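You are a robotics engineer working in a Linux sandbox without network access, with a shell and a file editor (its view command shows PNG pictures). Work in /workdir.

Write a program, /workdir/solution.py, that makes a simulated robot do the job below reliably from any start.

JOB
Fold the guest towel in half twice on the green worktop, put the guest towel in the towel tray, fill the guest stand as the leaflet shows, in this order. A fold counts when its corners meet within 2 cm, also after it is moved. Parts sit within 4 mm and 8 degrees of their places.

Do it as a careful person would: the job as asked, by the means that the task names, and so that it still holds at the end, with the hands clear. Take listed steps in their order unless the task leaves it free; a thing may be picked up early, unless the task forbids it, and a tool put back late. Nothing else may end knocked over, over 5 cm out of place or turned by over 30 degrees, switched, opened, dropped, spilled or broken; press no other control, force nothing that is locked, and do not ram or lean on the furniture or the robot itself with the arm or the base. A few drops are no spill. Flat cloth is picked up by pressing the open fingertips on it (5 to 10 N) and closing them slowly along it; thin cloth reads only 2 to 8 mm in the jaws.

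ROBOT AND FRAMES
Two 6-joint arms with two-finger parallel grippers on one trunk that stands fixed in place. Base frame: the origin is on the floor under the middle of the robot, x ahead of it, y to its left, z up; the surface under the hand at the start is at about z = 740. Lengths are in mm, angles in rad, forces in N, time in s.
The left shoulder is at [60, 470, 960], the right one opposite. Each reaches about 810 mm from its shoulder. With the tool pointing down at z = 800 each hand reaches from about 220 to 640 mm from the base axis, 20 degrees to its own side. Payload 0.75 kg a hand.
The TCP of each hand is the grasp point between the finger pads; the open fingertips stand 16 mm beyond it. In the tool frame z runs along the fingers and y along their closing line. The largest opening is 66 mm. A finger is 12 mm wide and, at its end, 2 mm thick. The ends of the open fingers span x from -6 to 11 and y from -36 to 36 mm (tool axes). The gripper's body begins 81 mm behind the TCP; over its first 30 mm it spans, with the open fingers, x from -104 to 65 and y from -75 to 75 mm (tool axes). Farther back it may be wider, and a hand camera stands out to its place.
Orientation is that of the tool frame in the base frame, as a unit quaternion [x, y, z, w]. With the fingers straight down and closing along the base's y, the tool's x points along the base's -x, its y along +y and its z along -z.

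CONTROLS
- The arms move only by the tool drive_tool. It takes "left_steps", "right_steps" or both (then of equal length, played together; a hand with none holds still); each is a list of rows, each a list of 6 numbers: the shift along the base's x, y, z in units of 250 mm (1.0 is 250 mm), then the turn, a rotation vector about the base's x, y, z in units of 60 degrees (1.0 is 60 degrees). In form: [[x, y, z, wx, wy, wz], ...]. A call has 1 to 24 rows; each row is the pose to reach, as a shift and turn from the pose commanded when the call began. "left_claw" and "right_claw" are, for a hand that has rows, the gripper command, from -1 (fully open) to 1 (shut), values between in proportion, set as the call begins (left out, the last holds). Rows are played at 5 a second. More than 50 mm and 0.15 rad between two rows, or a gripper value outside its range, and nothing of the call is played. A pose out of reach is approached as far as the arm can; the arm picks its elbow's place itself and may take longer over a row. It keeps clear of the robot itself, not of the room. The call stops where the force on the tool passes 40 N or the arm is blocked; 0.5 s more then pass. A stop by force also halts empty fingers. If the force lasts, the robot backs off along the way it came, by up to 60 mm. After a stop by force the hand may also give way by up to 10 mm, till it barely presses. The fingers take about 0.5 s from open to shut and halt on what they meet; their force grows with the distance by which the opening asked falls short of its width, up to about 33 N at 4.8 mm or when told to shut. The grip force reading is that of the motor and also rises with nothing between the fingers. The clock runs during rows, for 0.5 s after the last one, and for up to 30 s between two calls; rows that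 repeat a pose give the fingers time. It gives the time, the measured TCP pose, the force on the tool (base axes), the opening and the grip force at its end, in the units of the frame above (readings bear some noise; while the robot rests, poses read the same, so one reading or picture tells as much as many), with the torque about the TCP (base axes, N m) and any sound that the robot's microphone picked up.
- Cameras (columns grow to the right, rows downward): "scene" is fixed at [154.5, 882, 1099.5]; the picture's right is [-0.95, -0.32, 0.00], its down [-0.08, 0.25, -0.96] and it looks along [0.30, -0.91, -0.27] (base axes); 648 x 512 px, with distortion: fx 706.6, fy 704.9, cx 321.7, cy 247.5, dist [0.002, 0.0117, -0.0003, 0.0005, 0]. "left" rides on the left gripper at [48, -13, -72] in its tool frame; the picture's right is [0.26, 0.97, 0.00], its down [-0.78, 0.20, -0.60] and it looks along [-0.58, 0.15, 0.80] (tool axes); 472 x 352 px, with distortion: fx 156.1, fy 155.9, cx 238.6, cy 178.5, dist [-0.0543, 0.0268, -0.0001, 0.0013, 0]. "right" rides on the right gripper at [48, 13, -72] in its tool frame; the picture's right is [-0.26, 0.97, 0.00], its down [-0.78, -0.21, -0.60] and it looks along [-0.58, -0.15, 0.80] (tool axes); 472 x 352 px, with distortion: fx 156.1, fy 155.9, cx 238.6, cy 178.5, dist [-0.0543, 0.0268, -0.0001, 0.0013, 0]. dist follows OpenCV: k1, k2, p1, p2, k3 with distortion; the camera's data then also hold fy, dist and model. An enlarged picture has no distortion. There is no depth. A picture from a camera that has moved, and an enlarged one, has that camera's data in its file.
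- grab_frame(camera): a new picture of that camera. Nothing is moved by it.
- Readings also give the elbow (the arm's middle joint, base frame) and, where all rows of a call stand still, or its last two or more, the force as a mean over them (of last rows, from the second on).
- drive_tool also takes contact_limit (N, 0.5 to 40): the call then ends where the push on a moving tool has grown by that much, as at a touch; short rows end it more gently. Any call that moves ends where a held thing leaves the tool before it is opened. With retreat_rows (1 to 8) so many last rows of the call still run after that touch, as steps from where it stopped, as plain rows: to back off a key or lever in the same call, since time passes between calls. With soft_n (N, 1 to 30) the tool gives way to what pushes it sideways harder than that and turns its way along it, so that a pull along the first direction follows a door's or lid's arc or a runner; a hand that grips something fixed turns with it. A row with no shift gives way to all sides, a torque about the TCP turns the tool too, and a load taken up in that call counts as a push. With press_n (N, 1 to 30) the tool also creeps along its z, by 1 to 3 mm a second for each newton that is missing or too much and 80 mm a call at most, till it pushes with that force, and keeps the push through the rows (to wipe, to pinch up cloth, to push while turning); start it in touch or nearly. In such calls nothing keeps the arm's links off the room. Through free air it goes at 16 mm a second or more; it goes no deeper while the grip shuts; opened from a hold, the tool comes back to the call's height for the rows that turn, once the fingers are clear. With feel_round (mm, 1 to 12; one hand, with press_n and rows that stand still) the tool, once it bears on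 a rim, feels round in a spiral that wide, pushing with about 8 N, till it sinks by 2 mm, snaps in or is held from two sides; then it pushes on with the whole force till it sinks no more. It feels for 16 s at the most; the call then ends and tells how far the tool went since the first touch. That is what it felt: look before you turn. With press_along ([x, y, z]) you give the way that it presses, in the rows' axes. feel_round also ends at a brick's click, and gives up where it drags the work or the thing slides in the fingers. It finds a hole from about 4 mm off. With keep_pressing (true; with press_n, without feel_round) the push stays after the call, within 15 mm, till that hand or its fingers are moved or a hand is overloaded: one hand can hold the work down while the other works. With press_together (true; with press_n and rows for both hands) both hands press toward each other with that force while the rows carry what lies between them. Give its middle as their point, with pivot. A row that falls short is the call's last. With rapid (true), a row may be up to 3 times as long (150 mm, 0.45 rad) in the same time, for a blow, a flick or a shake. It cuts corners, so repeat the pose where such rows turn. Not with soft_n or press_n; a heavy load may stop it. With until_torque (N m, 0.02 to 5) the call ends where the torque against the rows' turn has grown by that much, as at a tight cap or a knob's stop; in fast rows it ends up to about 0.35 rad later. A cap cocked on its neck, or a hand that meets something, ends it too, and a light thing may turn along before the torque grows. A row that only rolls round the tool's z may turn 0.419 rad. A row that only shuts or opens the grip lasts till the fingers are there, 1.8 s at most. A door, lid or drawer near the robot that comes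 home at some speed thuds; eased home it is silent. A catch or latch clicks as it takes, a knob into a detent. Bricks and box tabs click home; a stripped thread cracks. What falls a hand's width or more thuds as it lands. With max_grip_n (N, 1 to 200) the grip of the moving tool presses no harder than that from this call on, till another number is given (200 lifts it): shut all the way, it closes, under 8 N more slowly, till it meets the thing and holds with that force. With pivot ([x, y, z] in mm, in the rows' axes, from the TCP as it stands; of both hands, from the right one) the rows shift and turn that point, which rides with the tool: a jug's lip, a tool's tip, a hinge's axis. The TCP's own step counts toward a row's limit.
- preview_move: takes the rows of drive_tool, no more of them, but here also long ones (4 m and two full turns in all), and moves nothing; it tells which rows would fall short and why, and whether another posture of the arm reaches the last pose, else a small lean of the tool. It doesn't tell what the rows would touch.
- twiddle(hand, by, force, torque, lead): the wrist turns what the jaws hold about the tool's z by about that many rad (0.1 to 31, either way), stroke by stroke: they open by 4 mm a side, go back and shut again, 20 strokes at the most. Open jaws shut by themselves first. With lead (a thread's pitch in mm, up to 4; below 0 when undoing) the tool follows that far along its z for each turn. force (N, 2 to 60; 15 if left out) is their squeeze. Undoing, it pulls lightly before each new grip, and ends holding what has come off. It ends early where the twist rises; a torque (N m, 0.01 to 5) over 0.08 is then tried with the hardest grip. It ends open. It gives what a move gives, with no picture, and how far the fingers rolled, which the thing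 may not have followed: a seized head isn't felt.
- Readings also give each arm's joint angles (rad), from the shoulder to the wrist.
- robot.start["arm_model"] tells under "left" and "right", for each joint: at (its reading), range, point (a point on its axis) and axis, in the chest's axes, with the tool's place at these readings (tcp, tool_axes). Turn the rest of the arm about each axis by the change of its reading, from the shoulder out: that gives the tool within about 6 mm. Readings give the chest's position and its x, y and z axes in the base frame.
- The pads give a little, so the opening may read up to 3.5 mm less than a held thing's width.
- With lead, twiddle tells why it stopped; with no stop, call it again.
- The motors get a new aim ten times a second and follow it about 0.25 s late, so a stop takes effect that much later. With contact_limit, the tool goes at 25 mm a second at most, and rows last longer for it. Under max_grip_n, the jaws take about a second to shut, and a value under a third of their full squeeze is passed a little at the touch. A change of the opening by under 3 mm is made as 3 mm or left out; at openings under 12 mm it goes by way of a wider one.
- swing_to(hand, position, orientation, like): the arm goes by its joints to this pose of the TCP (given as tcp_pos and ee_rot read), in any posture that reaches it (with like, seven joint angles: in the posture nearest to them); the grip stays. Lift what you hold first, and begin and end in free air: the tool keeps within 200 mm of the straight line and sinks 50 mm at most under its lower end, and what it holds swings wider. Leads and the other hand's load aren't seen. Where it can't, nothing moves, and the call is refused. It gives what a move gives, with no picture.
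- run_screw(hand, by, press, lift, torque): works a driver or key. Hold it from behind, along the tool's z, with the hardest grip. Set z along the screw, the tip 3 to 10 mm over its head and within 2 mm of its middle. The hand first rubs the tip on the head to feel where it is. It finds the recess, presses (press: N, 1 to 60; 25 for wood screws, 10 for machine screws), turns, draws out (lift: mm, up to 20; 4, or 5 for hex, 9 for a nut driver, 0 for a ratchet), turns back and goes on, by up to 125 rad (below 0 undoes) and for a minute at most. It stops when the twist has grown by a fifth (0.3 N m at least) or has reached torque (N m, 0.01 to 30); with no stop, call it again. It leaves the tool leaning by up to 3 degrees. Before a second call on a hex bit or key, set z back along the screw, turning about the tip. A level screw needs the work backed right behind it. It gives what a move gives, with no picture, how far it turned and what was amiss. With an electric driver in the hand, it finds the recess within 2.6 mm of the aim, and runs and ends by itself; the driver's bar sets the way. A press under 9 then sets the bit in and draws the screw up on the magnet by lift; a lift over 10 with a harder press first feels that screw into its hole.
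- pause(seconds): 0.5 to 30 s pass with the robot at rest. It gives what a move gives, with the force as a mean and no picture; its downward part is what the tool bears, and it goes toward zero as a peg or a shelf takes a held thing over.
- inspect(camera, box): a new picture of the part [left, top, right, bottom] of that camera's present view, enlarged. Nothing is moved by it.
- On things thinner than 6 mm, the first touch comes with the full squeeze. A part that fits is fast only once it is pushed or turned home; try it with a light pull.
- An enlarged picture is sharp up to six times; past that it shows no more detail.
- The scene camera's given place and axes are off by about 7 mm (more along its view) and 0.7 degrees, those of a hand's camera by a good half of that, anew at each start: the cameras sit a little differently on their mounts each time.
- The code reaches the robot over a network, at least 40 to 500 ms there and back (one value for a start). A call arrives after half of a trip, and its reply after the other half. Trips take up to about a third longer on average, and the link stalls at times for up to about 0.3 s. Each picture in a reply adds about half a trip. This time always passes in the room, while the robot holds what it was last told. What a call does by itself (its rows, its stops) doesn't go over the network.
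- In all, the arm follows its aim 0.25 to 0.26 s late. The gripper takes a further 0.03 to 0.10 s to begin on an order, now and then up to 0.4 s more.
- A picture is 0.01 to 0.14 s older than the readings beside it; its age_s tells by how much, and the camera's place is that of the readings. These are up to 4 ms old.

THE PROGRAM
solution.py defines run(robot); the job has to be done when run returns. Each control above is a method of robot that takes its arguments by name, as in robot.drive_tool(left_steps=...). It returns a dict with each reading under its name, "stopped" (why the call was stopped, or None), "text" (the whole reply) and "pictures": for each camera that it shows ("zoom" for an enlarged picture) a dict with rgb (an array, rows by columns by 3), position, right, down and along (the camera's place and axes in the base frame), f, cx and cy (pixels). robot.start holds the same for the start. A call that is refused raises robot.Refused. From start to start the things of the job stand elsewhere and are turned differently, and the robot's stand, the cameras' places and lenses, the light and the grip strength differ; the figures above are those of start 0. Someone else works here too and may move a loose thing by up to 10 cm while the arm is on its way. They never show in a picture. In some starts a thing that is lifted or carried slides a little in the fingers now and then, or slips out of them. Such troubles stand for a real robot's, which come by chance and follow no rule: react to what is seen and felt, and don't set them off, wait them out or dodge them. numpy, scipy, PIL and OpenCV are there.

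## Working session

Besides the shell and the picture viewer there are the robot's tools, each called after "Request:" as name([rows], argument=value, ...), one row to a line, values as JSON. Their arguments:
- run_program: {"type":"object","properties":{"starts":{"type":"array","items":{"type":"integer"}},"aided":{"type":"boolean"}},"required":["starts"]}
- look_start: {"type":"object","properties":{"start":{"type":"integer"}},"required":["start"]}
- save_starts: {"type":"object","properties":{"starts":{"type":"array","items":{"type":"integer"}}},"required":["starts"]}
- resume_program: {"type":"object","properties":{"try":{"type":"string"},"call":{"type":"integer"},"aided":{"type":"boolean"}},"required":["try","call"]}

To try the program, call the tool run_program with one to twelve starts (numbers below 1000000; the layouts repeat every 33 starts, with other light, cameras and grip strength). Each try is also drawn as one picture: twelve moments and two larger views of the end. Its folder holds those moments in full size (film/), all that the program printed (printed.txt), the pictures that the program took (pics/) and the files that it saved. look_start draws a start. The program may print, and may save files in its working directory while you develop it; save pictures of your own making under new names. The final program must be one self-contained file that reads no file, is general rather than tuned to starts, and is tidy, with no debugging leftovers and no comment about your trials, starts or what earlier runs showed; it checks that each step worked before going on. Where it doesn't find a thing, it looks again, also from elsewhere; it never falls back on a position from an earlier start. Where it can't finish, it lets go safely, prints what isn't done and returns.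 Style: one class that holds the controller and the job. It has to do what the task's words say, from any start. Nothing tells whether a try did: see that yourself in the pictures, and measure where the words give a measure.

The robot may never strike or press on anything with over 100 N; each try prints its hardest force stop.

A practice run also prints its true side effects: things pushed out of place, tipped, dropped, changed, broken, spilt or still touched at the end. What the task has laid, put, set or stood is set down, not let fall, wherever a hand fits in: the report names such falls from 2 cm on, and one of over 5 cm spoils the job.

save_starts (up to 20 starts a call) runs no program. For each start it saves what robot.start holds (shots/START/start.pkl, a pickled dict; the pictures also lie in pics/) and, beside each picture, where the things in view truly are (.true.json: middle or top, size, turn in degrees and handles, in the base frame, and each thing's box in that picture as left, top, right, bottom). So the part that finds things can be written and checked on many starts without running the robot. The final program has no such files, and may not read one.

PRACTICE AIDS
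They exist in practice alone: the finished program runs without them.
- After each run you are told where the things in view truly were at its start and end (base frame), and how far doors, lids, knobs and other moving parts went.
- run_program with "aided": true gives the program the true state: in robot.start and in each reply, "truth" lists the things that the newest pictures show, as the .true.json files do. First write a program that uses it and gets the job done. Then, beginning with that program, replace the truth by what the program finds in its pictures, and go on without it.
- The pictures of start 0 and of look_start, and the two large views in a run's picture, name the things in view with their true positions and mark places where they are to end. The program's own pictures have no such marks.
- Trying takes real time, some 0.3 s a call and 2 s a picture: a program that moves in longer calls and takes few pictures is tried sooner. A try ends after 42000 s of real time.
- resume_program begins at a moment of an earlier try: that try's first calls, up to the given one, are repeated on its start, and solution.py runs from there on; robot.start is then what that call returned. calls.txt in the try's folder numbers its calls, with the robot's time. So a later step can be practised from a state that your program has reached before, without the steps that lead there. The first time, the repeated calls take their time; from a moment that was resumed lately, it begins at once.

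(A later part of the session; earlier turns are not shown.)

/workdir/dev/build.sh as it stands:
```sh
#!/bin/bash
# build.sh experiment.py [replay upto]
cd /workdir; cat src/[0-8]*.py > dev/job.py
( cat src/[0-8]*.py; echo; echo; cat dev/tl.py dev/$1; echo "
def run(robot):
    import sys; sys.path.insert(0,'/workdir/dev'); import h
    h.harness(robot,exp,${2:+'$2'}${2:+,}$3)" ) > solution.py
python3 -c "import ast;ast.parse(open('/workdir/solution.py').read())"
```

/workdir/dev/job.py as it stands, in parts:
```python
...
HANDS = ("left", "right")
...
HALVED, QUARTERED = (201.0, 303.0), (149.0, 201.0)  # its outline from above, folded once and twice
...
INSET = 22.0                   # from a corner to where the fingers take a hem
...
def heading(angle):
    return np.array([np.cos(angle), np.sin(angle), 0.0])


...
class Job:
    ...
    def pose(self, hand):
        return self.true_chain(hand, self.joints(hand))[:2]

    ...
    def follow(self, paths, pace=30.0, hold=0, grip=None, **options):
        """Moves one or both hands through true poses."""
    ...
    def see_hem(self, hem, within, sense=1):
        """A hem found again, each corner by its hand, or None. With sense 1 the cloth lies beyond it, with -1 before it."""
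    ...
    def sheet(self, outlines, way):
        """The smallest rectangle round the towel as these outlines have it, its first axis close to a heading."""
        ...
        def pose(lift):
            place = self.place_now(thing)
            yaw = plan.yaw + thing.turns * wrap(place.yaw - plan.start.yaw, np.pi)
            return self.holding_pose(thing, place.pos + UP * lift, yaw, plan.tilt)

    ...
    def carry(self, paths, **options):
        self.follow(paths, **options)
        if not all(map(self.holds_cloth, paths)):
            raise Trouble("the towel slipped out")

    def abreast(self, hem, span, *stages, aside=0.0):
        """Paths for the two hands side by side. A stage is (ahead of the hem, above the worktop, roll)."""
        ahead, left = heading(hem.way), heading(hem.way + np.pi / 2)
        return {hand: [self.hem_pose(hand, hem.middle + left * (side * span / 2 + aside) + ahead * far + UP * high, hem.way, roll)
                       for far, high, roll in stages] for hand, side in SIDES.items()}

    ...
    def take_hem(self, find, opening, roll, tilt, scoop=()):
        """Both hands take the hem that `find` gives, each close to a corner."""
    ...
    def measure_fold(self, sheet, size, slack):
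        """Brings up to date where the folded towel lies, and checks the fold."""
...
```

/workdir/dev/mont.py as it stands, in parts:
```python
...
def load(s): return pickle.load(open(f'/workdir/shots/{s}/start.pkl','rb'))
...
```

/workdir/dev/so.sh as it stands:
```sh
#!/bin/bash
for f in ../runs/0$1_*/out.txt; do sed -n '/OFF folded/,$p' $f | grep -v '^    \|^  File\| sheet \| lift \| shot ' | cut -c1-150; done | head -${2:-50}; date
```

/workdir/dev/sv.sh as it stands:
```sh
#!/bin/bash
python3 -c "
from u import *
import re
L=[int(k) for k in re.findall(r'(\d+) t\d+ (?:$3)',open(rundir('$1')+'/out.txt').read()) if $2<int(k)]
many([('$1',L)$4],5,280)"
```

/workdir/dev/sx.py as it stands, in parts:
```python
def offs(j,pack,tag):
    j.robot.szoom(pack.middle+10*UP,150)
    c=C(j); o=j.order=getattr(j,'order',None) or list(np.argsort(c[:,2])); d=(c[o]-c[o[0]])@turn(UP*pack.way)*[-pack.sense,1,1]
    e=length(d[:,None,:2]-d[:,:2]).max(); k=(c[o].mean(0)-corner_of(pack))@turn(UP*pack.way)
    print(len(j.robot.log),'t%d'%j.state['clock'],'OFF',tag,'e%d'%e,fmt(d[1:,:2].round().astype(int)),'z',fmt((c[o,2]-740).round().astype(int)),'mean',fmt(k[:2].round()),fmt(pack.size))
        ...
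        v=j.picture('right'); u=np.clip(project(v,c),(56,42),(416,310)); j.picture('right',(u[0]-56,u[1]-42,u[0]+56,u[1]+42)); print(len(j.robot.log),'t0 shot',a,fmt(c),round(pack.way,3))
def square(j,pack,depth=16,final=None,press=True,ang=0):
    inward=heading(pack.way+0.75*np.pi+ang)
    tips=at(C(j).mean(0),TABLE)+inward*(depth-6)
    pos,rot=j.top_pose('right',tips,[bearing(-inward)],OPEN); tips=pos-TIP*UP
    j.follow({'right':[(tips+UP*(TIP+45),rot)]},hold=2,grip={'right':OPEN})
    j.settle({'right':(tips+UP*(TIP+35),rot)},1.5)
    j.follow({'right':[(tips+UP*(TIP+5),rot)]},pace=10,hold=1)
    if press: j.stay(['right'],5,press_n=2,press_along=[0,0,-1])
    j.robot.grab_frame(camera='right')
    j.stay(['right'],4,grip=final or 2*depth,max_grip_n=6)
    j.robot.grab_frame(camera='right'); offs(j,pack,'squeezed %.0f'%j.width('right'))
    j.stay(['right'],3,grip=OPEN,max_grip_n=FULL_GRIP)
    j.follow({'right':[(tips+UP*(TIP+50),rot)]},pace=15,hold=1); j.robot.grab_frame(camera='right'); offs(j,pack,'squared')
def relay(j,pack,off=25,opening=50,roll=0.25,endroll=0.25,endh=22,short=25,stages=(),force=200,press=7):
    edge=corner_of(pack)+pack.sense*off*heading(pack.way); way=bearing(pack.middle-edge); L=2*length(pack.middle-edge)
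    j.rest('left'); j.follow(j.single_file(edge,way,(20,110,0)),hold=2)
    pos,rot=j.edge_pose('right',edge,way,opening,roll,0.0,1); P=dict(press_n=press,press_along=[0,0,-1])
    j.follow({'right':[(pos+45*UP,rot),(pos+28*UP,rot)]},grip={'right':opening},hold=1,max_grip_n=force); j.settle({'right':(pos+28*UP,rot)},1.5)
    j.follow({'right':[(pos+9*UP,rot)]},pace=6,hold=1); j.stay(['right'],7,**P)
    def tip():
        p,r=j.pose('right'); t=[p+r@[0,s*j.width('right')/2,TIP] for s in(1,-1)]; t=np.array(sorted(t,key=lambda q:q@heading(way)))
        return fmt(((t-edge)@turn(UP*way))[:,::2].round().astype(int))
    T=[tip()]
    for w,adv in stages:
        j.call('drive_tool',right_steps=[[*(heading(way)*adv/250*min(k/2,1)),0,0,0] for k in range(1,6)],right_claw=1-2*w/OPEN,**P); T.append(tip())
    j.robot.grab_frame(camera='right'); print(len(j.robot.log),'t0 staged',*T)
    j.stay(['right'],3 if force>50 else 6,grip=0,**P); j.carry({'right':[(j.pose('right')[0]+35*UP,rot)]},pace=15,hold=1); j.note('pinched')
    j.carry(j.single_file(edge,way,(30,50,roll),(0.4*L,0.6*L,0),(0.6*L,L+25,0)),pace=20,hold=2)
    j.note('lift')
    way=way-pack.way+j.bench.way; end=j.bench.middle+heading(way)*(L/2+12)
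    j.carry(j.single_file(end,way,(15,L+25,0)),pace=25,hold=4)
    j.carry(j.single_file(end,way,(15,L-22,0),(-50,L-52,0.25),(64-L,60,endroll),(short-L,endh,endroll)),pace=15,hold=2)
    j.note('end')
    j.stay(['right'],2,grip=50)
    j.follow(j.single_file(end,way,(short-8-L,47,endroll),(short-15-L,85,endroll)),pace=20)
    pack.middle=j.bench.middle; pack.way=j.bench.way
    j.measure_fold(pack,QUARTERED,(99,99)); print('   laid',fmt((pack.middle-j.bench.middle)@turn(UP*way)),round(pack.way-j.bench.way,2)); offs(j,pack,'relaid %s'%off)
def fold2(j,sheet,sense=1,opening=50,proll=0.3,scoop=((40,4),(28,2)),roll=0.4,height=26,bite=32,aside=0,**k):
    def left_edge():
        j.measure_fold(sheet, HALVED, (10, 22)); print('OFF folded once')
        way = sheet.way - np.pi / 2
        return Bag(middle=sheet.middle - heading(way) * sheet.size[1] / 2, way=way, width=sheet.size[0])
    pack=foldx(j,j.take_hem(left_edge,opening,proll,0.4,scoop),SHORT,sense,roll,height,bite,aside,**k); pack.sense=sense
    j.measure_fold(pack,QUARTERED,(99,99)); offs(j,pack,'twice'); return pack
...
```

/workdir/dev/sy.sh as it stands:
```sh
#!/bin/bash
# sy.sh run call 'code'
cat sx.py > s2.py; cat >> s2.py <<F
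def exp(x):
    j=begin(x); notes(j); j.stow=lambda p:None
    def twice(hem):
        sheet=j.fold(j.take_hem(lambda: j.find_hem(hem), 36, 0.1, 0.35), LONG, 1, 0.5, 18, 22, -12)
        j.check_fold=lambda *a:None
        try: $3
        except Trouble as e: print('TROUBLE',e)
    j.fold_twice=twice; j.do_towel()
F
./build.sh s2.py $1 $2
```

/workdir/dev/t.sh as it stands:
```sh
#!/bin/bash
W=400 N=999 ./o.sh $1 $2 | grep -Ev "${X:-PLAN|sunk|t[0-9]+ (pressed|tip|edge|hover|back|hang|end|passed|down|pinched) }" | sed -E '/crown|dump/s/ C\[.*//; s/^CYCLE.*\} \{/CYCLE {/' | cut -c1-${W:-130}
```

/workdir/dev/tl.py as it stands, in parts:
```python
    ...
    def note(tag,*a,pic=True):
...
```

View /workdir/view/a.png

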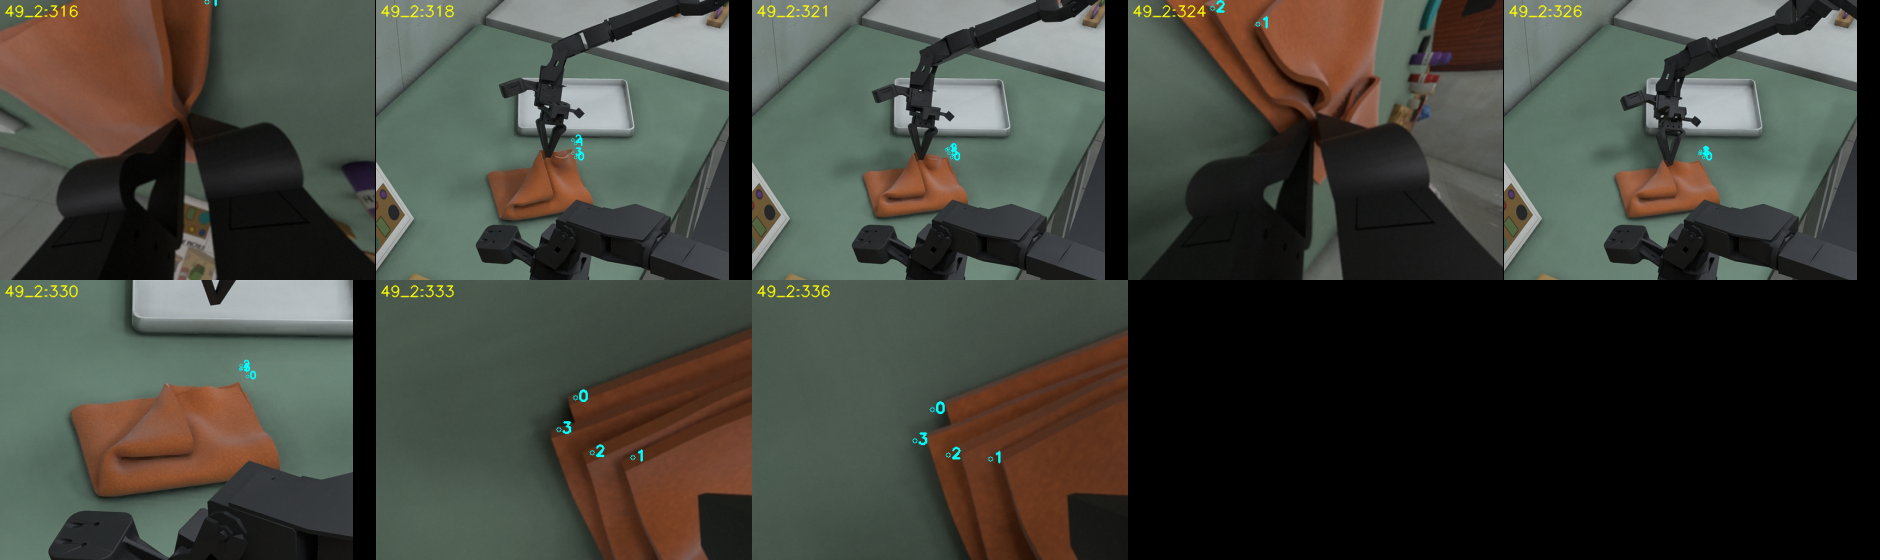

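```bash
cd /workdir/dev; python3 - <<'E'
s=open('sx.py').read()
s=s[:s.index('def square')]+s[s.index('def relay'):s.index('def fold2')]
s+='''def foldc(self,sheet,opening=50,proll=0.3,scoop=((40,4),(28,2)),roll=-0.5,height=26,bite=32,aside=0,H=150,D=85):
    def left_edge():
        self.measure_fold(sheet, HALVED, (10, 22)); print('OFF folded once')
        way = sheet.way - np.pi / 2
        return Bag(middle=sheet.middle - heading(way) * sheet.size[1] / 2, way=way, width=sheet.size[0])
    def lead(*stages, aside=0.0, **options):
        self.carry(self.abreast(foot, span, *[(sense * far, high, lean) for far, high, lean in stages], aside=aside), **options)
    hem=self.take_hem(left_edge,opening,proll,0.4,scoop); span=hem.width-2*INSET; sense=-1
    self.carry(self.abreast(hem,span,(20,0.5*H,0),(20,H,0)),pace=15,hold=1); self.note('drawn')
    foot=Bag(middle=hem.middle+heading(hem.way)*(sheet.size[1]-D),way=hem.way,width=hem.width)
    lead((150,120,0.2*roll),(115,95,0.3*roll),pace=15); self.note('lay')
    lead((bite + 55, 65, 0.6 * roll), pace=15, hold=2)
    foot = self.see_hem(foot, 60, sense)
    lead((bite + 14, height + 18, roll), aside=aside, pace=15, hold=2)
    foot = self.see_hem(foot, 25, sense) or foot
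    lead((bite, height, roll), aside=aside, pace=10, hold=1)
    self.note("end",[self.pose(h)[1][:,2]@heading(foot.way) for h in HANDS])
    self.follow(self.abreast(foot, span, (sense * (bite - 9), height + 3, roll), aside=aside), grip=dict.fromkeys(HANDS,18),hold=1); self.note('open')
    self.follow(self.abreast(foot, span + 10, (sense * (bite - 22), height + 14, roll),
                             (sense * (bite - 28), height + 50, roll), aside=aside), pace=20, grip=dict.fromkeys(HANDS,44))
    pack=Bag(middle=foot.middle + heading(foot.way) * sense * 70, way=foot.way,sense=-1)
    self.measure_fold(pack,QUARTERED,(99,99)); offs(self,pack,'twice'); return pack
'''
open('sx.py','w').write(s)
E
./sy.sh 37_2 298 'pack=foldc(j,sheet); shots(j,pack,(0.35,))'; grep CYCLE ../runs/037_start*/out.txt | awk -F: '!s[$1]++' | cut -c1-120
```

```text
../runs/037_start0/out.txt:CYCLE {} {mid=[436,-148,740] way=0.7 mer=10 roo=15}
../runs/037_start1/out.txt:CYCLE {} {mid=[444,-132,740] way=0.8 mer=16 roo=24}
../runs/037_start10/out.txt:CYCLE {} {mid=[484,-92,740] way=0.7 mer=9.9 roo=14}
../runs/037_start12/out.txt:CYCLE {} {mid=[468,-76,740] way=0.6 mer=30 roo=45}
../runs/037_start18/out.txt:CYCLE {} {mid=[428,-84,740] way=0.6 mer=-41 roo=-17}
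../runs/037_start2/out.txt:CYCLE {} {mid=[476,-68,740] way=0.6 mer=31 roo=58}
../runs/037_start3/out.txt:CYCLE {} {mid=[428,-132,740] way=0.6 mer=26 roo=38}
../runs/037_start4/out.txt:CYCLE {} {mid=[468,-84,740] way=0.6 mer=31 roo=50}
../runs/037_start5/out.txt:CYCLE {} {mid=[428,-124,740] way=0.6 mer=32 roo=61}
../runs/037_start6/out.txt:CYCLE {} {mid=[428,-92,740] way=0.5 mer=19 roo=20}
../runs/037_start7/out.txt:CYCLE {} {mid=[500,-100,740] way=0.8 mer=19 roo=34}
```

Request:
resume_program(try="037_start2", call=298, aided=true)

```text
start 2: the program ran to its end; ended at 474 s after 34 calls; force stops 1, the hardest at 40 N; side effects: guest towel is still touched; picture: runs/050_start2/film.png
truly, at the start (base frame, mm): guest towel middle [461.0, -57.0, 763.0], its own corners [[373.0, -38.0, 743.0], [450.0, -124.0, 743.0], [573.0, -151.0, 743.0], [384.0, -25.0, 770.0]], 24% lying open; green worktop top [620.0, -25.0, 740.0], turned -95.0 degrees; cotton pot middle [507.0, 516.0, 761.0], turned -97.0 degrees; guest tumbler middle [439.0, 387.0, 776.0], turned 172.0 degrees; wrapped guest soap middle [489.0, 176.0, 754.0], turned -27.0 degrees; blue miniature middle [361.0, 386.0, 777.0], turned -118.0 degrees; yellow miniature middle [453.0, 458.0, 777.0], turned 13.0 degrees; red miniature middle [432.0, 164.0, 777.0], turned 4.0 degrees; purple miniature middle [371.0, 38.0, 777.0], turned -26.0 degrees; pot lid middle [351.0, 284.0, 747.0], turned 122.0 degrees; tumbler cover middle [325.0, 139.0, 747.0], turned -111.0 degrees; guest stand middle [586.0, 324.0, 751.0], turned -95.0 degrees
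truly, at the end (base frame, mm): guest towel middle [495.0, -71.0, 754.0], its own corners [[430.0, -167.0, 743.0], [429.0, -147.0, 774.0], [428.0, -154.0, 778.0], [434.0, -172.0, 749.0]], 27% lying open; green worktop top [620.0, -25.0, 740.0], turned -95.0 degrees; towel tray top [550.0, -430.0, 744.0], turned -68.0 degrees; cotton pot middle [507.0, 516.0, 761.0], turned -97.0 degrees; guest tumbler middle [439.0, 387.0, 776.0], turned 172.0 degrees; wrapped guest soap middle [642.0, 492.0, 754.0], turned 85.0 degrees; blue miniature middle [361.0, 386.0, 777.0], turned -118.0 degrees; yellow miniature middle [453.0, 458.0, 777.0], turned 13.0 degrees; red miniature middle [430.0, 300.0, 777.0], turned 31.0 degrees; purple miniature middle [397.0, 220.0, 777.0], turned -9.0 degrees; pot lid middle [351.0, 284.0, 747.0], turned 122.0 degrees; tumbler cover middle [318.0, 186.0, 747.0], turned -85.0 degrees; towel tray middle [550.0, -430.0, 752.0], turned -68.0 degrees; guest stand middle [586.0, 324.0, 751.0], turned -95.0 degrees; leaflet middle [815.0, 278.0, 873.0], turned -89.0 degrees
```

```bash
cd /workdir/dev; ./so.sh 50; ./sv.sh 50_2 298 'pinched|drawn|lay|back|end|open|OFF|shot'
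```

```text
OFF folded once
306 t445 hover [[101,138],[-96,140]] C[[-93,-140,3],[-94,140,3],[-95,124,9],[-89,-151,9]]
312 t454 pressed [[-1.9,-0.1,0.5],[1.3,1,-2.9]]
  STOP 313 row 5 (left hand): the held thing left the tool; the commanded p
319 t461 pinched  l5.7{} r4.3{1:[11,0,3],2:[12,-3,-7]}
321 t464 drawn  C[[-93,-58,3],[-86,121,159],[-89,118,167],[-92,-64,8]]
323 t466 lay  C[[-93,-57,3],[-93,39,107],[-97,35,114],[-92,-63,8]]
327 t468 back [[103,-73],[-93,-68]] C[[-93,-57,3],[-92,13,76],[-96,8,82],[-92,-63,8]]
331 t471 back [[102,-88],[-94,-65]] C[[-94,-55,3],[-85,-24,53],[-90,-29,57],[-93,-61,8]]
  SHORT 332 ['l(row 4: joint 2 at its end ; short by 6.0 mm and 0.017 rad)']
  STOP 332 row 5 (left hand): the force on the tool passed its limit at 40 
TROUBLE stopped in row 5 (left hand): the force on the tool passed its limit at 40 N (the readings are from after the stop); the commanded pose is now
[332 t474 r239] end
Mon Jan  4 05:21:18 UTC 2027
```

View /workdir/view/a.png

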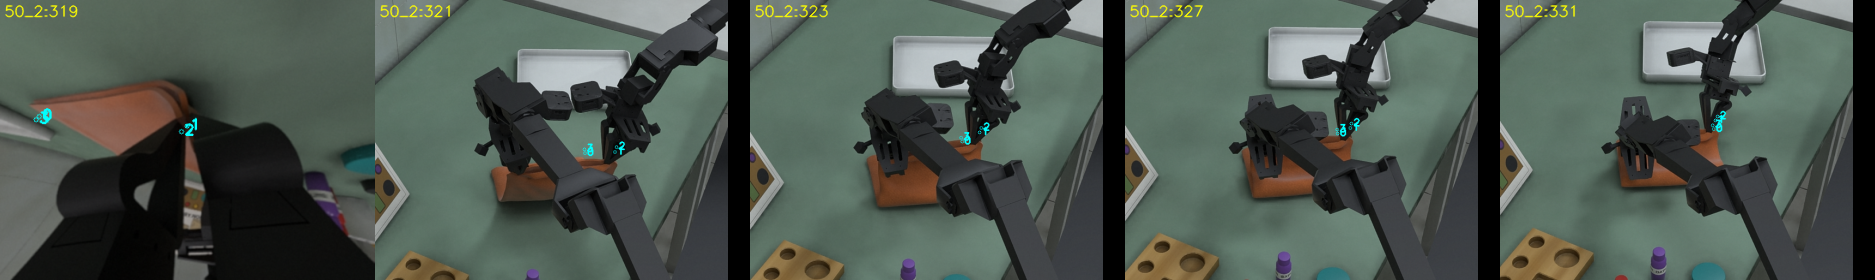

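```bash
cd /workdir/dev; sed -i 's/(20,0.5\*H,0),(20,H,0)/(10,0.45*H,0),(105-D,H,0)/; s/D=85/D=140/; s/^    foot = self.see_hem(foot, 25, sense) or foot/    self.see_hem(foot, 25, sense)/' sx.py; ./sy.sh 37_2 298 'pack=foldc(j,sheet); shots(j,pack,(0.35,))'; python3 - <<'E'
import pickle,numpy as np
s=pickle.load(open('/workdir/shots/2/start.pkl','rb')); print(s['arm_model']['left']['range'])
E
```

```text
[[-3.05433, 3.05433], [-1.81514, 1.22173], [0.0, 0.0], [0.03491, 3.10669], [-3.05433, 3.05433], [-1.8326, 2.19911], [-3.05433, 3.05433]]
```

Request:
resume_program(try="037_start2", call=298, aided=true)

```text
start 2: the program ran to its end; ended at 495 s after 49 calls; force stops 0; side effects: none; picture: runs/051_start2/film.png
truly, at the start (base frame, mm): guest towel middle [461.0, -57.0, 763.0], its own corners [[373.0, -38.0, 743.0], [450.0, -124.0, 743.0], [573.0, -151.0, 743.0], [384.0, -25.0, 770.0]], 24% lying open; green worktop top [620.0, -25.0, 740.0], turned -95.0 degrees; cotton pot middle [507.0, 516.0, 761.0], turned -97.0 degrees; guest tumbler middle [439.0, 387.0, 776.0], turned 172.0 degrees; wrapped guest soap middle [489.0, 176.0, 754.0], turned -27.0 degrees; blue miniature middle [361.0, 386.0, 777.0], turned -118.0 degrees; yellow miniature middle [453.0, 458.0, 777.0], turned 13.0 degrees; red miniature middle [432.0, 164.0, 777.0], turned 4.0 degrees; purple miniature middle [371.0, 38.0, 777.0], turned -26.0 degrees; pot lid middle [351.0, 284.0, 747.0], turned 122.0 degrees; tumbler cover middle [325.0, 139.0, 747.0], turned -111.0 degrees; guest stand middle [586.0, 324.0, 751.0], turned -95.0 degrees
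truly, at the end (base frame, mm): guest towel middle [451.0, -16.0, 752.0], its own corners [[397.0, -120.0, 743.0], [396.0, -111.0, 764.0], [398.0, -121.0, 754.0], [400.0, -124.0, 748.0]], 27% lying open; green worktop top [620.0, -25.0, 740.0], turned -95.0 degrees; cotton pot middle [507.0, 516.0, 761.0], turned -97.0 degrees; guest tumbler middle [439.0, 387.0, 776.0], turned 172.0 degrees; wrapped guest soap middle [642.0, 492.0, 754.0], turned 85.0 degrees; blue miniature middle [361.0, 386.0, 777.0], turned -118.0 degrees; yellow miniature middle [453.0, 458.0, 777.0], turned 13.0 degrees; red miniature middle [430.0, 300.0, 777.0], turned 31.0 degrees; purple miniature middle [397.0, 220.0, 777.0], turned -9.0 degrees; pot lid middle [351.0, 284.0, 747.0], turned 122.0 degrees; tumbler cover middle [318.0, 186.0, 747.0], turned -85.0 degrees; towel tray middle [550.0, -430.0, 752.0], turned -68.0 degrees; guest stand middle [586.0, 324.0, 751.0], turned -95.0 degrees
```

```bash
cd /workdir/dev; ./so.sh 51; ./sv.sh 51_2 298 'drawn|lay|back|end|open|OFF|shot'
```

```text
OFF folded once
306 t447 hover [[101,138],[-96,139]] C[[-93,-140,3],[-94,140,3],[-95,124,9],[-89,-151,9]]
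311 t454 pressed [[2.0,-1.5,1.3],[2.4,0.8,-2.4]]
318 t466 pinched  l8.3{} r4.5{1:[13,1,-2],2:[11,-1,-7]}
320 t469 drawn  C[[-96,-1,3],[-87,181,164],[-87,177,170],[-95,-5,9]]
322 t472 lay  C[[-96,2,3],[-96,94,109],[-95,90,113],[-95,-2,9]]
326 t473 back [[101,-14],[-96,-7]] C[[-96,2,3],[-96,65,79],[-96,60,82],[-95,-2,9]]
330 t476 back [[100,-21],[-98,-4]] C[[-98,3,3],[-93,36,56],[-93,31,58],[-97,-1,9]]
334 t478 end [0.5,-0.46] C[[-99,4,3],[-93,22,37],[-94,16,40],[-98,0,9]]
336 t480 open  C[[-99,4,3],[-93,14,34],[-96,7,31],[-98,0,9]]
342 t483 OFF twice e13 [[5,1],[1,0],[-8,3]] z [3,8,14,24] mean [-8.0,4.0] [150,204]
[347 t494 r352] end
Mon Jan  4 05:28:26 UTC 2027
```

View /workdir/view/a.png

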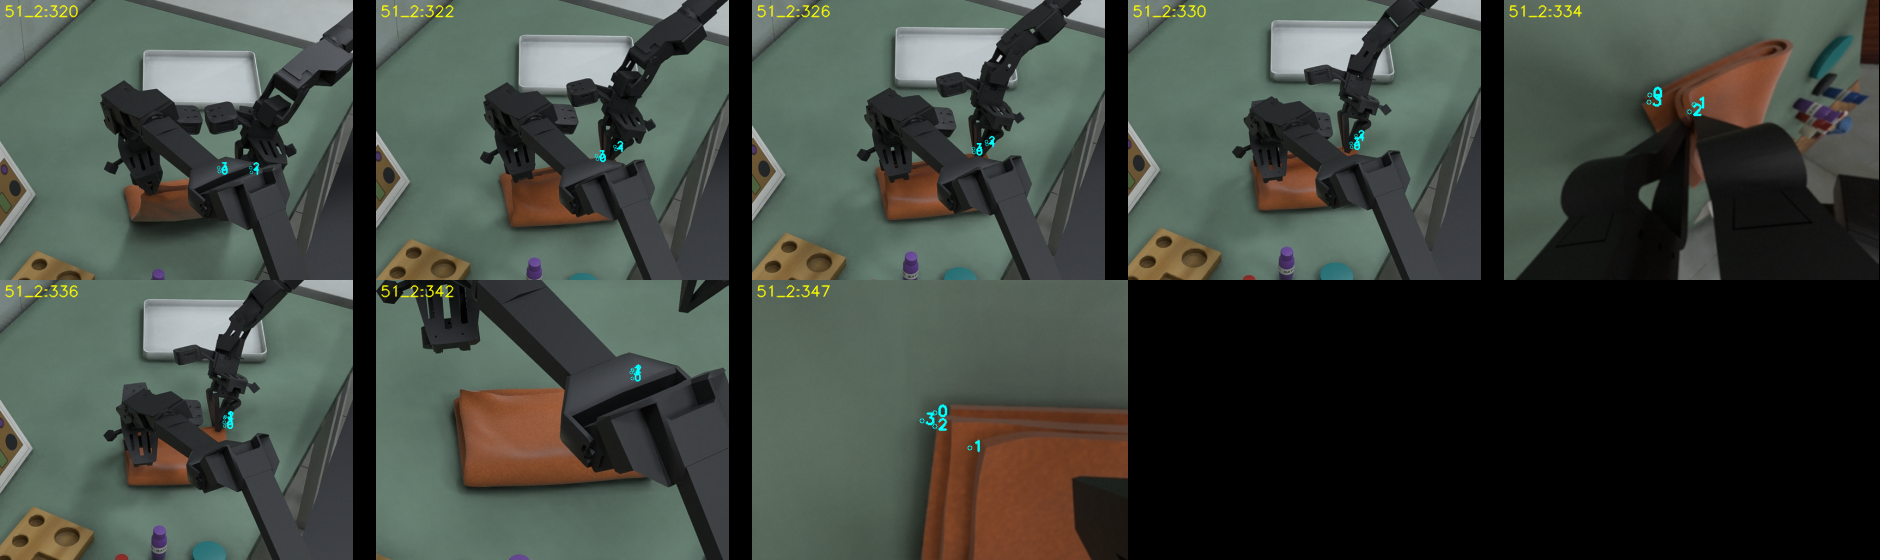

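```bash
cd /workdir; cat src/50_parts.py dev/p1.py dev/ed.py; grep -n "def \|raise" src/20_vision.py
```

```text
    # ------------------------------------------------------------------ planning the parts' moves

    def place_now(self, thing):
        support = next(iter(self.held), thing.seat[0] if thing.base > TABLE else None)
        return Bag(pos=self.place_of(thing)[0], yaw=self.estimate[thing.slots[2]], on=support)

    def seat_of(self, thing):
        support = self.things[thing.seat[0]]
        pos, rot = self.place_of(support)
        if support.turns and rot[0, 1] < 0:
            rot = rot @ turn(UP * np.pi)
        return Bag(pos=pos + rot @ thing.seat[1:], yaw=bearing(rot[:, 0]), on=support.name)

    @staticmethod
    def holding_pose(thing, pos, yaw, tilt):
        rot = tool_axes(yaw, tilt)
        return pos + UP * thing.pinch[0] + (thing.pinch[1] - TIP) * rot[:, 2], rot

    def grips(self, hand, thing, place, side, opening, tilts):
        """For each tilt, the merit and the yaw of the best way to hold the thing at this place."""
        outward = self.outward(hand, place.pos)
        turns = np.arange(-1.8, 1.81, 0.2)
        if thing.turns:
            turns = wrap(place.yaw + np.pi / 2 * (side + np.array([-1, 1])) - outward)
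        poses = [[self.holding_pose(thing, place.pos, outward + yaw, tilt) for yaw in turns] for tilt in tilts]
        pos, rot = (np.array([[pose[k] for pose in row] for row in poses]) for k in (0, 1))
        able = (np.abs(turns) < 2.2) & self.reaches(hand, pos, rot) & self.reaches(hand, pos + 70 * UP, rot)
        able &= self.wrist_bend(hand, pos, rot) > 0.2
        merit = np.full(able.shape, -np.inf)
        if able.any():
            gap = self.hand_clearance(pos[able], rot[able], opening, (thing.name, place.on))
            merit[able] = np.where(gap > 0, 12 * (1 - np.exp(-np.maximum(gap, 0) / 7)), gap - 20)
        end_on = (tilts < 0.2) * (thing.glossy and place.on is not None)
        merit -= 1.2 * np.abs(turns) ** 1.5 + (5 * np.abs(tilts - 0.35) + 12 * end_on)[:, None]
        return merit.max(1), outward + turns[merit.argmax(1)]

    def plan_move(self, thing, start, goal):
        """The best way for one hand to take the thing from one place to another. A merit under -10 rules it out."""
        best, held = Bag(merit=-np.inf), self.held.get(start.on)
        tilts = np.array([held.tilt + held.slip[3]]) if held else TILTS
        for hand in [start.on] if held else HANDS:
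            if max(length(place.pos - self.arms[hand].shoulder) for place in (start, goal)) > 760:
                continue
            for side in [held.side] if held else range(1 + thing.turns):
                width = 2 * thing.size[side]
                leaving, end_yaws = taking, yaws = self.grips(hand, thing, goal, side, min(width + 10, OPEN), tilts)
                if not held:
                    taking, yaws = self.grips(hand, thing, start, side, min(width + 20, OPEN), tilts)
                merit = np.minimum(taking, leaving) + 0.1 * (taking + leaving) - 2 * side
                k = merit.argmax()
                if merit[k] > best.merit:
                    best = Bag(merit=merit[k], hand=hand, width=width, tilt=tilts[k], yaw=yaws[k], end_yaw=end_yaws[k],
                               side=side, start=start, goal=goal)
        return best

    def plan_detour(self, thing, allowed=None):
        """A move to a free spot, if it can be, one from which the thing gets to its seat in one more move."""
        start, seat = self.place_now(thing), self.seat_of(thing)
        if seat.on != "stand":
            vessel = self.seat_of(self.things[seat.on])
            seat.pos = vessel.pos + thing.seat[1:]
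        spots = np.dstack([MAP_POINTS, np.full(MAP_SHAPE, TABLE + 8)])[::8, ::8]
        room = np.minimum(self.clearance(spots, [thing.name]), self.ground.margin[::8, ::8] + 15)
        room = np.minimum(room, ndimage.distance_transform_edt(~self.ground.towel[::8, ::8]) * 8 * CELL) - thing.size[1]
        near = {hand: length(spots[..., :2] - self.arms[hand].shoulder[:2]) for hand in HANDS}
        takers = [hand for hand in HANDS if length((start.pos - self.arms[hand].shoulder)[:2]) < 715]
        usable = (room > 22) & (self.ground.margin[::8, ::8] > 45) & (length(spots - start.pos) > 40)
        usable &= np.any([(near[hand] < 670) & (near[hand] > 210) for hand in takers], 0) & (length(spots[..., :2]) > 250)
        if allowed is not None:
            usable &= allowed(spots, thing)
        cost = (0.5 * np.abs(np.minimum(room, 75) - 42) + 0.01 * length(spots - start.pos) + 40 * (near["left"] > 660)
                + 0.15 * np.maximum(np.minimum(*near.values()) - 580, 0) + 0.6 * np.maximum(40 - room, 0))
        cost[~usable] = np.inf
        best = Bag(merit=-np.inf, worth=-np.inf)
        for _ in range(14):
            if not np.isfinite(cost.min()) or best.worth > 5 - 0.2 * cost.min():
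                break
            index = np.unravel_index(cost.argmin(), cost.shape)
            spot = Bag(pos=at(spots[index], TABLE), yaw=seat.yaw, on=None)
            plan = self.plan_move(thing, start, spot)
            if plan.merit > -10:
                onward = self.plan_move(thing, spot, seat).merit
                plan.worth = min(plan.merit, max(onward, -8 if allowed else -30)) - 0.2 * cost.min()
                best = max(best, plan, key=lambda option: option.worth)
            cost[length(spots - spots[index]) < 45] = np.inf
        return best

    # ------------------------------------------------------------------ moving the parts

    def find_again(self, hand, thing):
        """Looks at the thing from here, and from higher up if it has gone. Returns how far it lay from its place."""
        before = self.place_of(thing)[0]
        view = self.look(hand, THINGS)
        if thing.name not in view.seen and not self.shows(view, thing):
            thing.known = False
            self.travel({hand: self.viewpoint(hand, before, 220)})
            self.look(hand, THINGS)
            raise Trouble(f"the {thing.name} wasn't where it had been")
        return length(self.place_of(thing)[0] - before)

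    def pick(self, thing, plan):
        hand, opening = plan.hand, min(plan.width + 20, OPEN)

        def pose(lift):
            place = self.place_now(thing)
            yaw = plan.yaw + thing.turns * wrap(place.yaw - plan.start.yaw, np.pi)
            return self.holding_pose(thing, place.pos + UP * lift, yaw, plan.tilt)

        self.rest(*[other for other in HANDS if other != hand])
        self.travel({hand: pose(TABLE + 115 - thing.base - thing.pinch[0])}, grip={hand: opening}, max_grip_n=PART_GRIP)
        if plan.start.on is None and self.find_again(hand, thing) > 8:
            raise Trouble(f"the {thing.name} has been moved")
        above = thing.size[2] - thing.pinch[0] + thing.pinch[1] + 14
        self.follow({hand: [pose(above)]}, hold=2)
        if plan.start.on is None and self.find_again(hand, thing) > 6:
            raise Trouble(f"the {thing.name} has been moved")
        self.settle({hand: pose(above - 4)}, 2.5, 2)
        self.follow({hand: [pose(4)]}, pace=12, hold=1)
        self.settle({hand: pose(0)}, 1.0, 3)
        self.stay([hand], 5, grip=0)
        if not -4.5 < self.width(hand) - plan.width < 3:
            raise Trouble(f"the fingers missed the {thing.name}")
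        pos, rot = self.pose(hand)
        held = Bag(thing=thing, side=plan.side, tilt=np.arctan2(-rot[2, 0], -rot[2, 2]), yaw=np.pi / 2 * (1 - plan.side), slip=np.zeros(5), misses=0,
                   pinch=(self.place_of(thing)[0] + UP * thing.pinch[0] - pos) @ rot * [1, 0, 1], width=self.width(hand))
        held.pos, held.rot = self.held_pose(held, held.slip)
        self.held[hand] = held
        thing.known = thing.seated = False

    def carrying_pose(self, hand, place, yaw, lift):
        """The tool's pose that holds the part upright over a place, however it sits in the fingers."""
        held = self.held[hand]
        if held.thing.turns:
            yaw += wrap(place.yaw - held.yaw - yaw, np.pi)
        rot = tool_axes(yaw, held.tilt + held.slip[3])
        return place.pos + UP * lift - rot @ held.pos, rot

    def check_hold(self, hand):
        if abs(self.width(hand) - self.held[hand].width) > 8:
            raise Trouble(f"the {self.held[hand].thing.name} slipped out")

    def put(self, thing, plan):
        hand, seating, beyond = plan.hand, plan.goal.on is not None, thing.pinch[0]

        def place():
            return self.seat_of(thing) if seating else plan.goal

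        def pose(lift, aside=0.0):
            pos, rot = self.carrying_pose(hand, place(), plan.end_yaw, lift)
            return pos + aside, rot

        def lift_now():
            pos, rot = self.pose(hand)
            return (pos + rot @ self.held[hand].pos - place().pos)[2]

        self.travel({hand: pose(TABLE + 108 - plan.goal.pos[2])}, pace=35)
        self.check_hold(hand)
        if seating and self.find_again(hand, self.things["stand"]) > 12:
            raise Trouble("the stand has been moved")
        if not seating:
            self.look(hand, THINGS)
            if self.clearance(plan.goal.pos + 8 * UP) < thing.size[1] + 10:
                raise Trouble("the spot is no longer free")
        rim = self.things[plan.goal.on].size[2] - thing.seat[3] if seating else 0
        while self.held[hand].misses < len(ASIDE):
            aside = heading(plan.end_yaw + 2.4 * self.held[hand].misses) * ASIDE[self.held[hand].misses]
            self.follow({hand: [pose(rim + 14)]}, pace=20, hold=2)
            self.check_hold(hand)
            self.look(hand)
            if abs(self.held[hand].tilt + self.held[hand].slip[3] - plan.tilt) > 0.1:
                raise Trouble(f"the {thing.name} has turned in the fingers")
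            self.settle({hand: pose(rim + 6, aside)}, 1.5, 2, beyond)
            if seating:
                self.look(hand)
                self.settle({hand: pose(rim + 3, aside)}, 0.6, 4, beyond)
            self.follow({hand: [self.nudged(hand, *pose(max(rim - 7, 1), aside), beyond)]}, pace=3, hold=1)
            if not seating or lift_now() < rim - 3:
                self.stay([hand], 5 if seating else 3, press_n=5 if seating else 2, press_along=[0, 0, -1])
            print("   sunk", lift_now().round(1))  # DEBUG
            if not seating or lift_now() < 0.37 * rim:
                return self.release(hand, place())
            self.held[hand].misses += 1
        raise Trouble(f"the {thing.name} doesn't go into its place")

    def release(self, hand, place):
        """Lets go, and looks whether the part sits where it should."""
        held = self.held.pop(hand)
        thing, (pos, rot) = held.thing, self.pose(hand)
        self.assume(thing, Bag(pos=at(pos + rot @ held.pos, place.pos[2]), yaw=bearing(rot @ held.rot[:, 0])), 2.0)
        thing.seated = place.on is not None
        self.stay([hand], 3, grip=min(held.width + 12, OPEN))
        self.move(hand, pos + UP * 10, at(pos, TABLE + 125), rot=rot, pace=20, hold=2)
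        view = self.look(hand)
        if thing.seated and not self.sits(view, thing):
            self.follow({hand: [self.within_reach(hand, at(pos + 25 * rot[:, 0], TABLE + 160), rot)]}, hold=2)
            view = self.look(hand)
            if not self.sits(view, thing):
                self.unseat(view, thing)
                raise Trouble(f"the {thing.name} doesn't sit in its place")

    def sits(self, view, thing):
        seen_at = self.place_of(thing)[0]
        self.reseat()
        print("   put", thing.name in view.seen, (seen_at - self.place_of(thing)[0]).round(1))  # DEBUG
        there = thing.name in view.seen or thing.seat[0] == "stand" and self.shows(view, thing)
        return there and length(seen_at - self.place_of(thing)[0]) < 3.5

    def unseat(self, view, thing):
        """Notes that the part sits crooked on its place, or has gone from it."""
        seat = self.seat_of(thing)
        self.assume(thing, Bag(pos=seat.pos + 4 * UP, yaw=seat.yaw), 1.0)
        thing.seated = False
        if not self.shows(view, thing):
            thing.known, thing.base = False, TABLE

    def back_off(self):
        """Takes the hands up after a mishap, with the part if it is still held."""
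        for hand in HANDS:
            if hand in self.held and abs(self.width(hand) - self.held[hand].width) > 8:
                self.held.pop(hand).thing.base = TABLE
            pos, rot = self.pose(hand)
            if hand not in self.held and self.width(hand) < OPEN - 4:
                self.stay([hand], 3, grip=min(self.width(hand) + 12, OPEN))
            if pos[2] < TABLE + 120:
                self.follow({hand: [self.within_reach(hand, at(pos, TABLE + 140), rot)]}, pace=20)
        self.reseat()

    def bring(self, thing, done, choose):
        """Moves a part by the plans that `choose` gives until `done`, starting afresh after each mishap."""
        for _ in range(12):
            self.search(self.things["stand"])
            if not self.held:
                self.search(thing)
                if done():
                    return
            plan = choose()
            if plan.merit < -10:
                raise Trouble(f"there is no way to move the {thing.name}")
            print("PLAN", self.state["clock"], thing.name, plan.hand, round(plan.merit, 1), plan.tilt.round(2), plan.goal.on)  # DEBUG
            try:
                if not self.held:
                    self.pick(thing, plan)
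                self.put(thing, plan)
                thing.moves += 1
            except Trouble as trouble:
                print("Trying again:", trouble)
                self.back_off()
        raise Trouble(f"the {thing.name} doesn't get to its place")

    def seat_part(self, thing):
        def choose():
            plan = self.plan_move(thing, self.place_now(thing), self.seat_of(thing))
            if any(held.misses == len(ASIDE) for held in self.held.values()):
                return self.plan_detour(thing)
            if plan.merit < (-10 if thing.moves or self.held else 0):
                detour = self.plan_detour(thing)
                return detour if detour.worth > plan.merit - 3 else plan
            return plan

        thing.moves = 0
        self.bring(thing, lambda: thing.seated, choose)
def exp(x):
    j=begin(x); print(x.tag(),[n for n,t in j.things.items() if not t.known])
    watch(j)
    for n in PARTS:
        try: j.seat_part(j.things[n])
        except Trouble as e:
            print(x.tag(),'TROUBLE',e)
            if j.held: return
    j.rest(*HANDS)
import os
os.chdir('/workdir/src')
def sub(p,*pairs):
    s=open(p).read()
    for a,b in pairs:
        assert a in s,(p,a[:60]); s=s.replace(a,b)
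    open(p,'w').write(s)
def cut(p,a,b,new):
    s=open(p).read(); i=s.index(a); k=s.index(b,i) if b else len(s); open(p,'w').write(s[:i]+new+s[k:])
4:    def picture(self, camera, box=None):
9:    def develop(self, camera, picture):
37:    def aim(self, view, estimate=None):
43:    def worktop_green(self, view, tone):
59:    def name_colours(tone):
75:    def from_above(view, z=TABLE):
82:    def find_mount(self, hand, sightings):
110:    def place_of(self, thing, estimate=None):
114:    def assume(self, thing, place, doubt):
120:    def reseat(self):
126:    def shows(self, view, thing):
134:    def match(self, view, above, thing, guess, yaws):
136:        def worth(*values):
163:    def spot(self, view, above, thing):
184:    def edges(self, view, thing, pos, rot, reach, cover, lenience=0.0):
235:    def edge_misses(view, edges, pos, rot):
244:    def study(self, view, search=()):
284:    def spot_all(self, view, above, names):
297:    def all_edges(self, view, things, places, reach):
312:    def adjust(self, view, found, state, prior, spread, jumps, strict):
345:    def held_pose(held, slip):
351:    def fit_held(self, view, held):
383:    def look(self, hand, search=()):
```

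```bash
cd /workdir; cat dev/h.py | head -150; cat dev/tt.sh dev/fs.py dev/f2.py
```

```text
"""dev harness: logging proxy, replay and truth helpers"""
import pickle, time, glob, os, numpy as np, cv2, traceback
np.set_printoptions(suppress=True,precision=1,linewidth=220)
def strip(r):
    r=dict(r); r['pictures']={c:dict({k:v for k,v in p.items() if k!='rgb'},png=cv2.imencode('.png',p['rgb'])[1]) for c,p in r.get('pictures',{}).items()}
    return r
def unstrip(r):
    r=dict(r); r['pictures']={c:(dict(p,rgb=cv2.imdecode(p['png'],1)) if 'png' in p else p) for c,p in r.get('pictures',{}).items()}
    return r
class EndOfLog(BaseException): pass
def rundir(n):
    a,_,b=str(n).partition('_')
    return glob.glob(f'/workdir/runs/{int(a):03d}_start{b or chr(42)}')[0]
class Proxy:
    def __init__(s,robot,replay=None,upto=None):
        s.live=robot; s.log=[]; s.old=[]; s.t0=time.time(); s.state=None
        s.Refused=robot.Refused if robot is not None else RuntimeError
        if replay:
            st,log=pickle.load(open(rundir(replay)+'/log.pkl','rb')); s.start=unstrip(st); s.old=log[:upto]
        else: s.start=robot.start
        s.last=s.state=s.start; s.truths={}; s.note(s.start)
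    def note(s,r):
        for t in r.get('truth',[]): s.truths.setdefault(t['name'],{}).update(t)
    def __getattr__(s,name):
        def f(**k):
            n=len(s.log)
            if n<len(s.old):
                if s.old[n][0]!=name: print('REPLAY DIVERGED at',n+1,s.old[n][0],name); raise EndOfLog
                r=unstrip(s.old[n][2]); k=s.old[n][1]
            elif s.live is None: raise EndOfLog
            else: r=getattr(s.live,name)(**k)
            if 'clock' in r: s.state=r
            s.last=r; s.note(r)
            s.log.append((name,k,strip(r),None,{a:b for a,b in s.state.items() if a not in('pictures','truth','text')}))
            if 'out of reach' in r.get('text','') and s.__dict__.setdefault('shorts',0)<6: s.shorts+=1; print('  SHORT',n+1,[t[:1]+t[t.index('(row'):].replace('(1 is at the shoulder)','')[:80] for t in r['text'].split('\n') if 'out of reach' in t and '(row' in t])
            if r.get('stopped'): print('  STOP',n+1,r['stopped'][11:75])
            return r
        return f
    def save(s): pickle.dump((strip(s.start),s.log),open('log.pkl','wb'))
    def tag(s): return '[%d t%.0f r%.0f]'%(len(s.log),s.state['clock'],time.time()-s.t0)
    def corners(s): return np.array(s.truths['guest towel']['own_corners'])
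    def tw(s,tag=''):
        t=s.truths['guest towel']; print(s.tag(),tag,'towel',np.array(t['own_corners']).astype(int).tolist(),t['lies_open'],{k:v for k,v in t.items() if k not in('own_corners','lies_open','name','corners','centre','top_z','box')} or '')
        return s.corners()
    def szoom(s,P,r=250):
        p=s.start['pictures']['scene']; q=np.array([p['right'],p['down'],p['along']])@(np.array(P)-p['position']); u=q[:2]/q[2]*p['f']+[p['cx'],p['cy']]; w=r*p['f']/q[2]
        b=np.clip([u[0]-w*1.26,u[1]-w,u[0]+w*1.26,u[1]+w],0,[648,512,648,512])
        return s.inspect(camera='scene',box=[int(v) for v in b])
def harness(robot,fn,replay=None,upto=None):
    import sys,io
    x=Proxy(robot,replay,upto); out=sys.stdout; sys.stdout=open('out.txt','w',buffering=1)
    try: fn(x)
    except Exception: traceback.print_exc(file=sys.stdout)
    finally:
        print(x.tag(),'end'); sys.stdout=out; x.save()

NAME={'stand':'guest stand','tray':'towel tray','soap':'wrapped guest soap','tumbler':'guest tumbler'}
def frame(j):
    """function mapping true positions into the program's frame"""
    A=[];B=[]
    for n,t in j.things.items():
        tt=j.robot.truths.get(NAME.get(n,n))
        if t.known and tt: A.append(j.estimate[t.slots[:2]]); B.append(tt.get('centre',tt.get('top'))[:2])
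    A=np.array(A);B=np.array(B); k=np.linalg.norm(A-B-np.median(A-B,0),axis=1)<10; A=A[k];B=B[k]
    a=A-A.mean(0); b=B-B.mean(0); th=np.arctan2((b[:,0]*a[:,1]-b[:,1]*a[:,0]).sum(),(a*b).sum())
    R=cv2.Rodrigues(np.array([0,0,th]))[0]
    return lambda P:(np.array(P,float)-np.r_[B.mean(0),0])@R.T+np.r_[A.mean(0),0]
#!/bin/bash
# one line per cycle
W=400 ./t.sh $1 $2 | python3 -c "
import sys,re
for l in sys.stdin:
    l=l.rstrip()
    if 'out.txt' in l: print('\n'+l.split('/')[0],end='')
    elif l.startswith('CYCLE'): print('\n  ',end='')
    elif m:=re.search(r'took (\d+) l([\d.]+).* r([\d.]+)',l): print('%s%s'%(m[1],'x' if min(float(m[2]),float(m[3]))<0.6 else ''),end=' ')
    elif m:=re.search(r'(\d+) t\d+ crown (.*)',l): print('cr@'+m[1],[a for a,b in eval(m[2]) if a>180 and b<5],end=' ')
    elif m:=re.search(r'(\d+) t\d+ (dump|missed)',l): print(m[2]+'@'+m[1],end=' ')
    elif m:=re.search(r'(\d+) t\d+ (sheet|stowed).*siz=(\S+) fil=([\d.]+).* C(\[.*)',l):
        import numpy as np; C=np.array(eval(m[5]))[:,:2]; d=np.linalg.norm(C[:,None]-C,axis=2)
        print(m[2][:2]+'@'+m[1],m[3],'e%d'%(d.max() if d.max()<150 else max(d[0,3],d[1,2])),end=' ')
    elif 'STOP' in l: print('STOP@'+l.split()[1]+('slip'+l[l.index('(')+1] if 'left the tool' in l else l[10:70]),end=' ')
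    elif l.startswith('TROUBLE'): print('' if 'stopped in' in l else '!'+l[8:50],end=' ')
    elif 'SHORT' in l: print('S@'+l.split()[1],end=' ')
    elif not re.search(r' (lift|over|end|close)\b',l): print('\n',l[:150],end='')
print()"
import sys,re,glob,numpy as np
A=[];B=[];bw=0.6
for r in sys.argv[1:]:
  for f in sorted(glob.glob('/workdir/runs/%03d_*/out.txt'%int(r))):
    out=''
    for l in open(f):
        if l.startswith('CYCLE'): V=re.sub(r"[ ']",'',l[7:l.index('}')])
        m=re.search(r'(\d+) t\d+ (sheet|stowed).*way=(\S+) siz=(\S+) fil=([\d.]+).* C(\[.*)',l)
        if not m: 
            if 'CYCLE' in l: bw=float(re.search(r'way=(\S+)',l)[1])
            continue
        C=np.array(eval(m[6]),float); w=float(m[3])-bw
        if m[2]=='stowed': w-=np.pi/2
        C=C@np.array([[np.cos(w),-np.sin(w),0],[np.sin(w),np.cos(w),0],[0,0,1]])
        if np.ptp(C[:,1])>150:
            o=[]
            for P in (C[np.argsort(-C[:,1])[:2]],C[np.argsort(C[:,1])[:2]]):
                P=P[np.argsort(P[:,2])]; o.append(P[1]-P[0])
            out+='\n%s:%s %s L%s R%s'%(f.split('/')[-2][1:].replace('start',''),m[1],m[4],*[str(x.round().astype(int).tolist()).replace(' ','') for x in o]); A.append(o)
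        else:
            C=C[np.argsort(C[:,2])]; C-=C[0]; out+=' | %s:%s %s %s'%(m[2][:2],m[1],m[4],str(C[1:,:2].round().astype(int).tolist()).replace(' ','')+' z%d'%C[3,2]); B.append(C[1:]) if m[2]=='sheet' else 0
    if out: print(out.strip())
np.set_printoptions(precision=1,suppress=True)
print('fold1',np.mean(A,0).round(1).tolist(),np.std(A,0).round(1).tolist()); print('fold2',np.mean(B,0).round(1).tolist(),np.std(B,0).round(1).tolist())
import sys,re,glob,numpy as np
for r in sys.argv[1:]:
  for f in sorted(glob.glob('/workdir/runs/%03d_*/out.txt'%int(r))):
    st={}
    for l in open(f):
        m=re.match(r'(\d+) t\d+ (\w+) (.*)',l)
        if not m: continue
        if m[2]=='sheet':
            C=np.array(eval(l[l.index(' C[')+2:]))
            if np.ptp(C[:,1])<100 and 'end' in st and 'sheet' in st:
                g=lambda k:np.array(eval(st[k][st[k].index('C[')+1:])); S,H,E=g('sheet'),g('hang'),g('end')
                lo=[k for k in np.argsort(S[:,2]) if S[k,1]<0]; hi=[k for k in np.argsort(S[:,2]) if S[k,1]>0]  # former lower, former upper
                T=eval(st['pinched'][st['pinched'].rindex('{'):]); W=re.findall(r'[lr]([\d.]+)',st['pinched'])
                B=eval(st['back'][:st['back'].index(' C')])[1] or [np.nan]*2; s=np.sign(C[:,0].mean())
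                try: print(f.split('/')[-2][1:].replace('start','').ljust(5),m[1],'L%3d R%3d'%(S[hi[0],1]-S[hi[1],1],S[lo[0],1]-S[lo[1],1]),'w',W[1].ljust(3),'bite %2d %2d x %2d %2d'%(16-T[hi[0]][2],16-T[hi[1]][2],T[hi[0]][0],T[hi[1]][0]),
                  'hangd %3d'%(H[lo[1],2]-H[lo[0],2]),'| rel seen: end',*['%3.0f'%v for v in s*(E[lo+hi,0]-B[0])],'fin',*['%3.0f'%v for v in s*(C[lo+hi,0]-B[0])],'y',*['%3.0f'%v for v in C[lo+hi,1]-B[1]])
                except KeyError: pass
                st={}; continue
        st[m[2]]=m[3]
```

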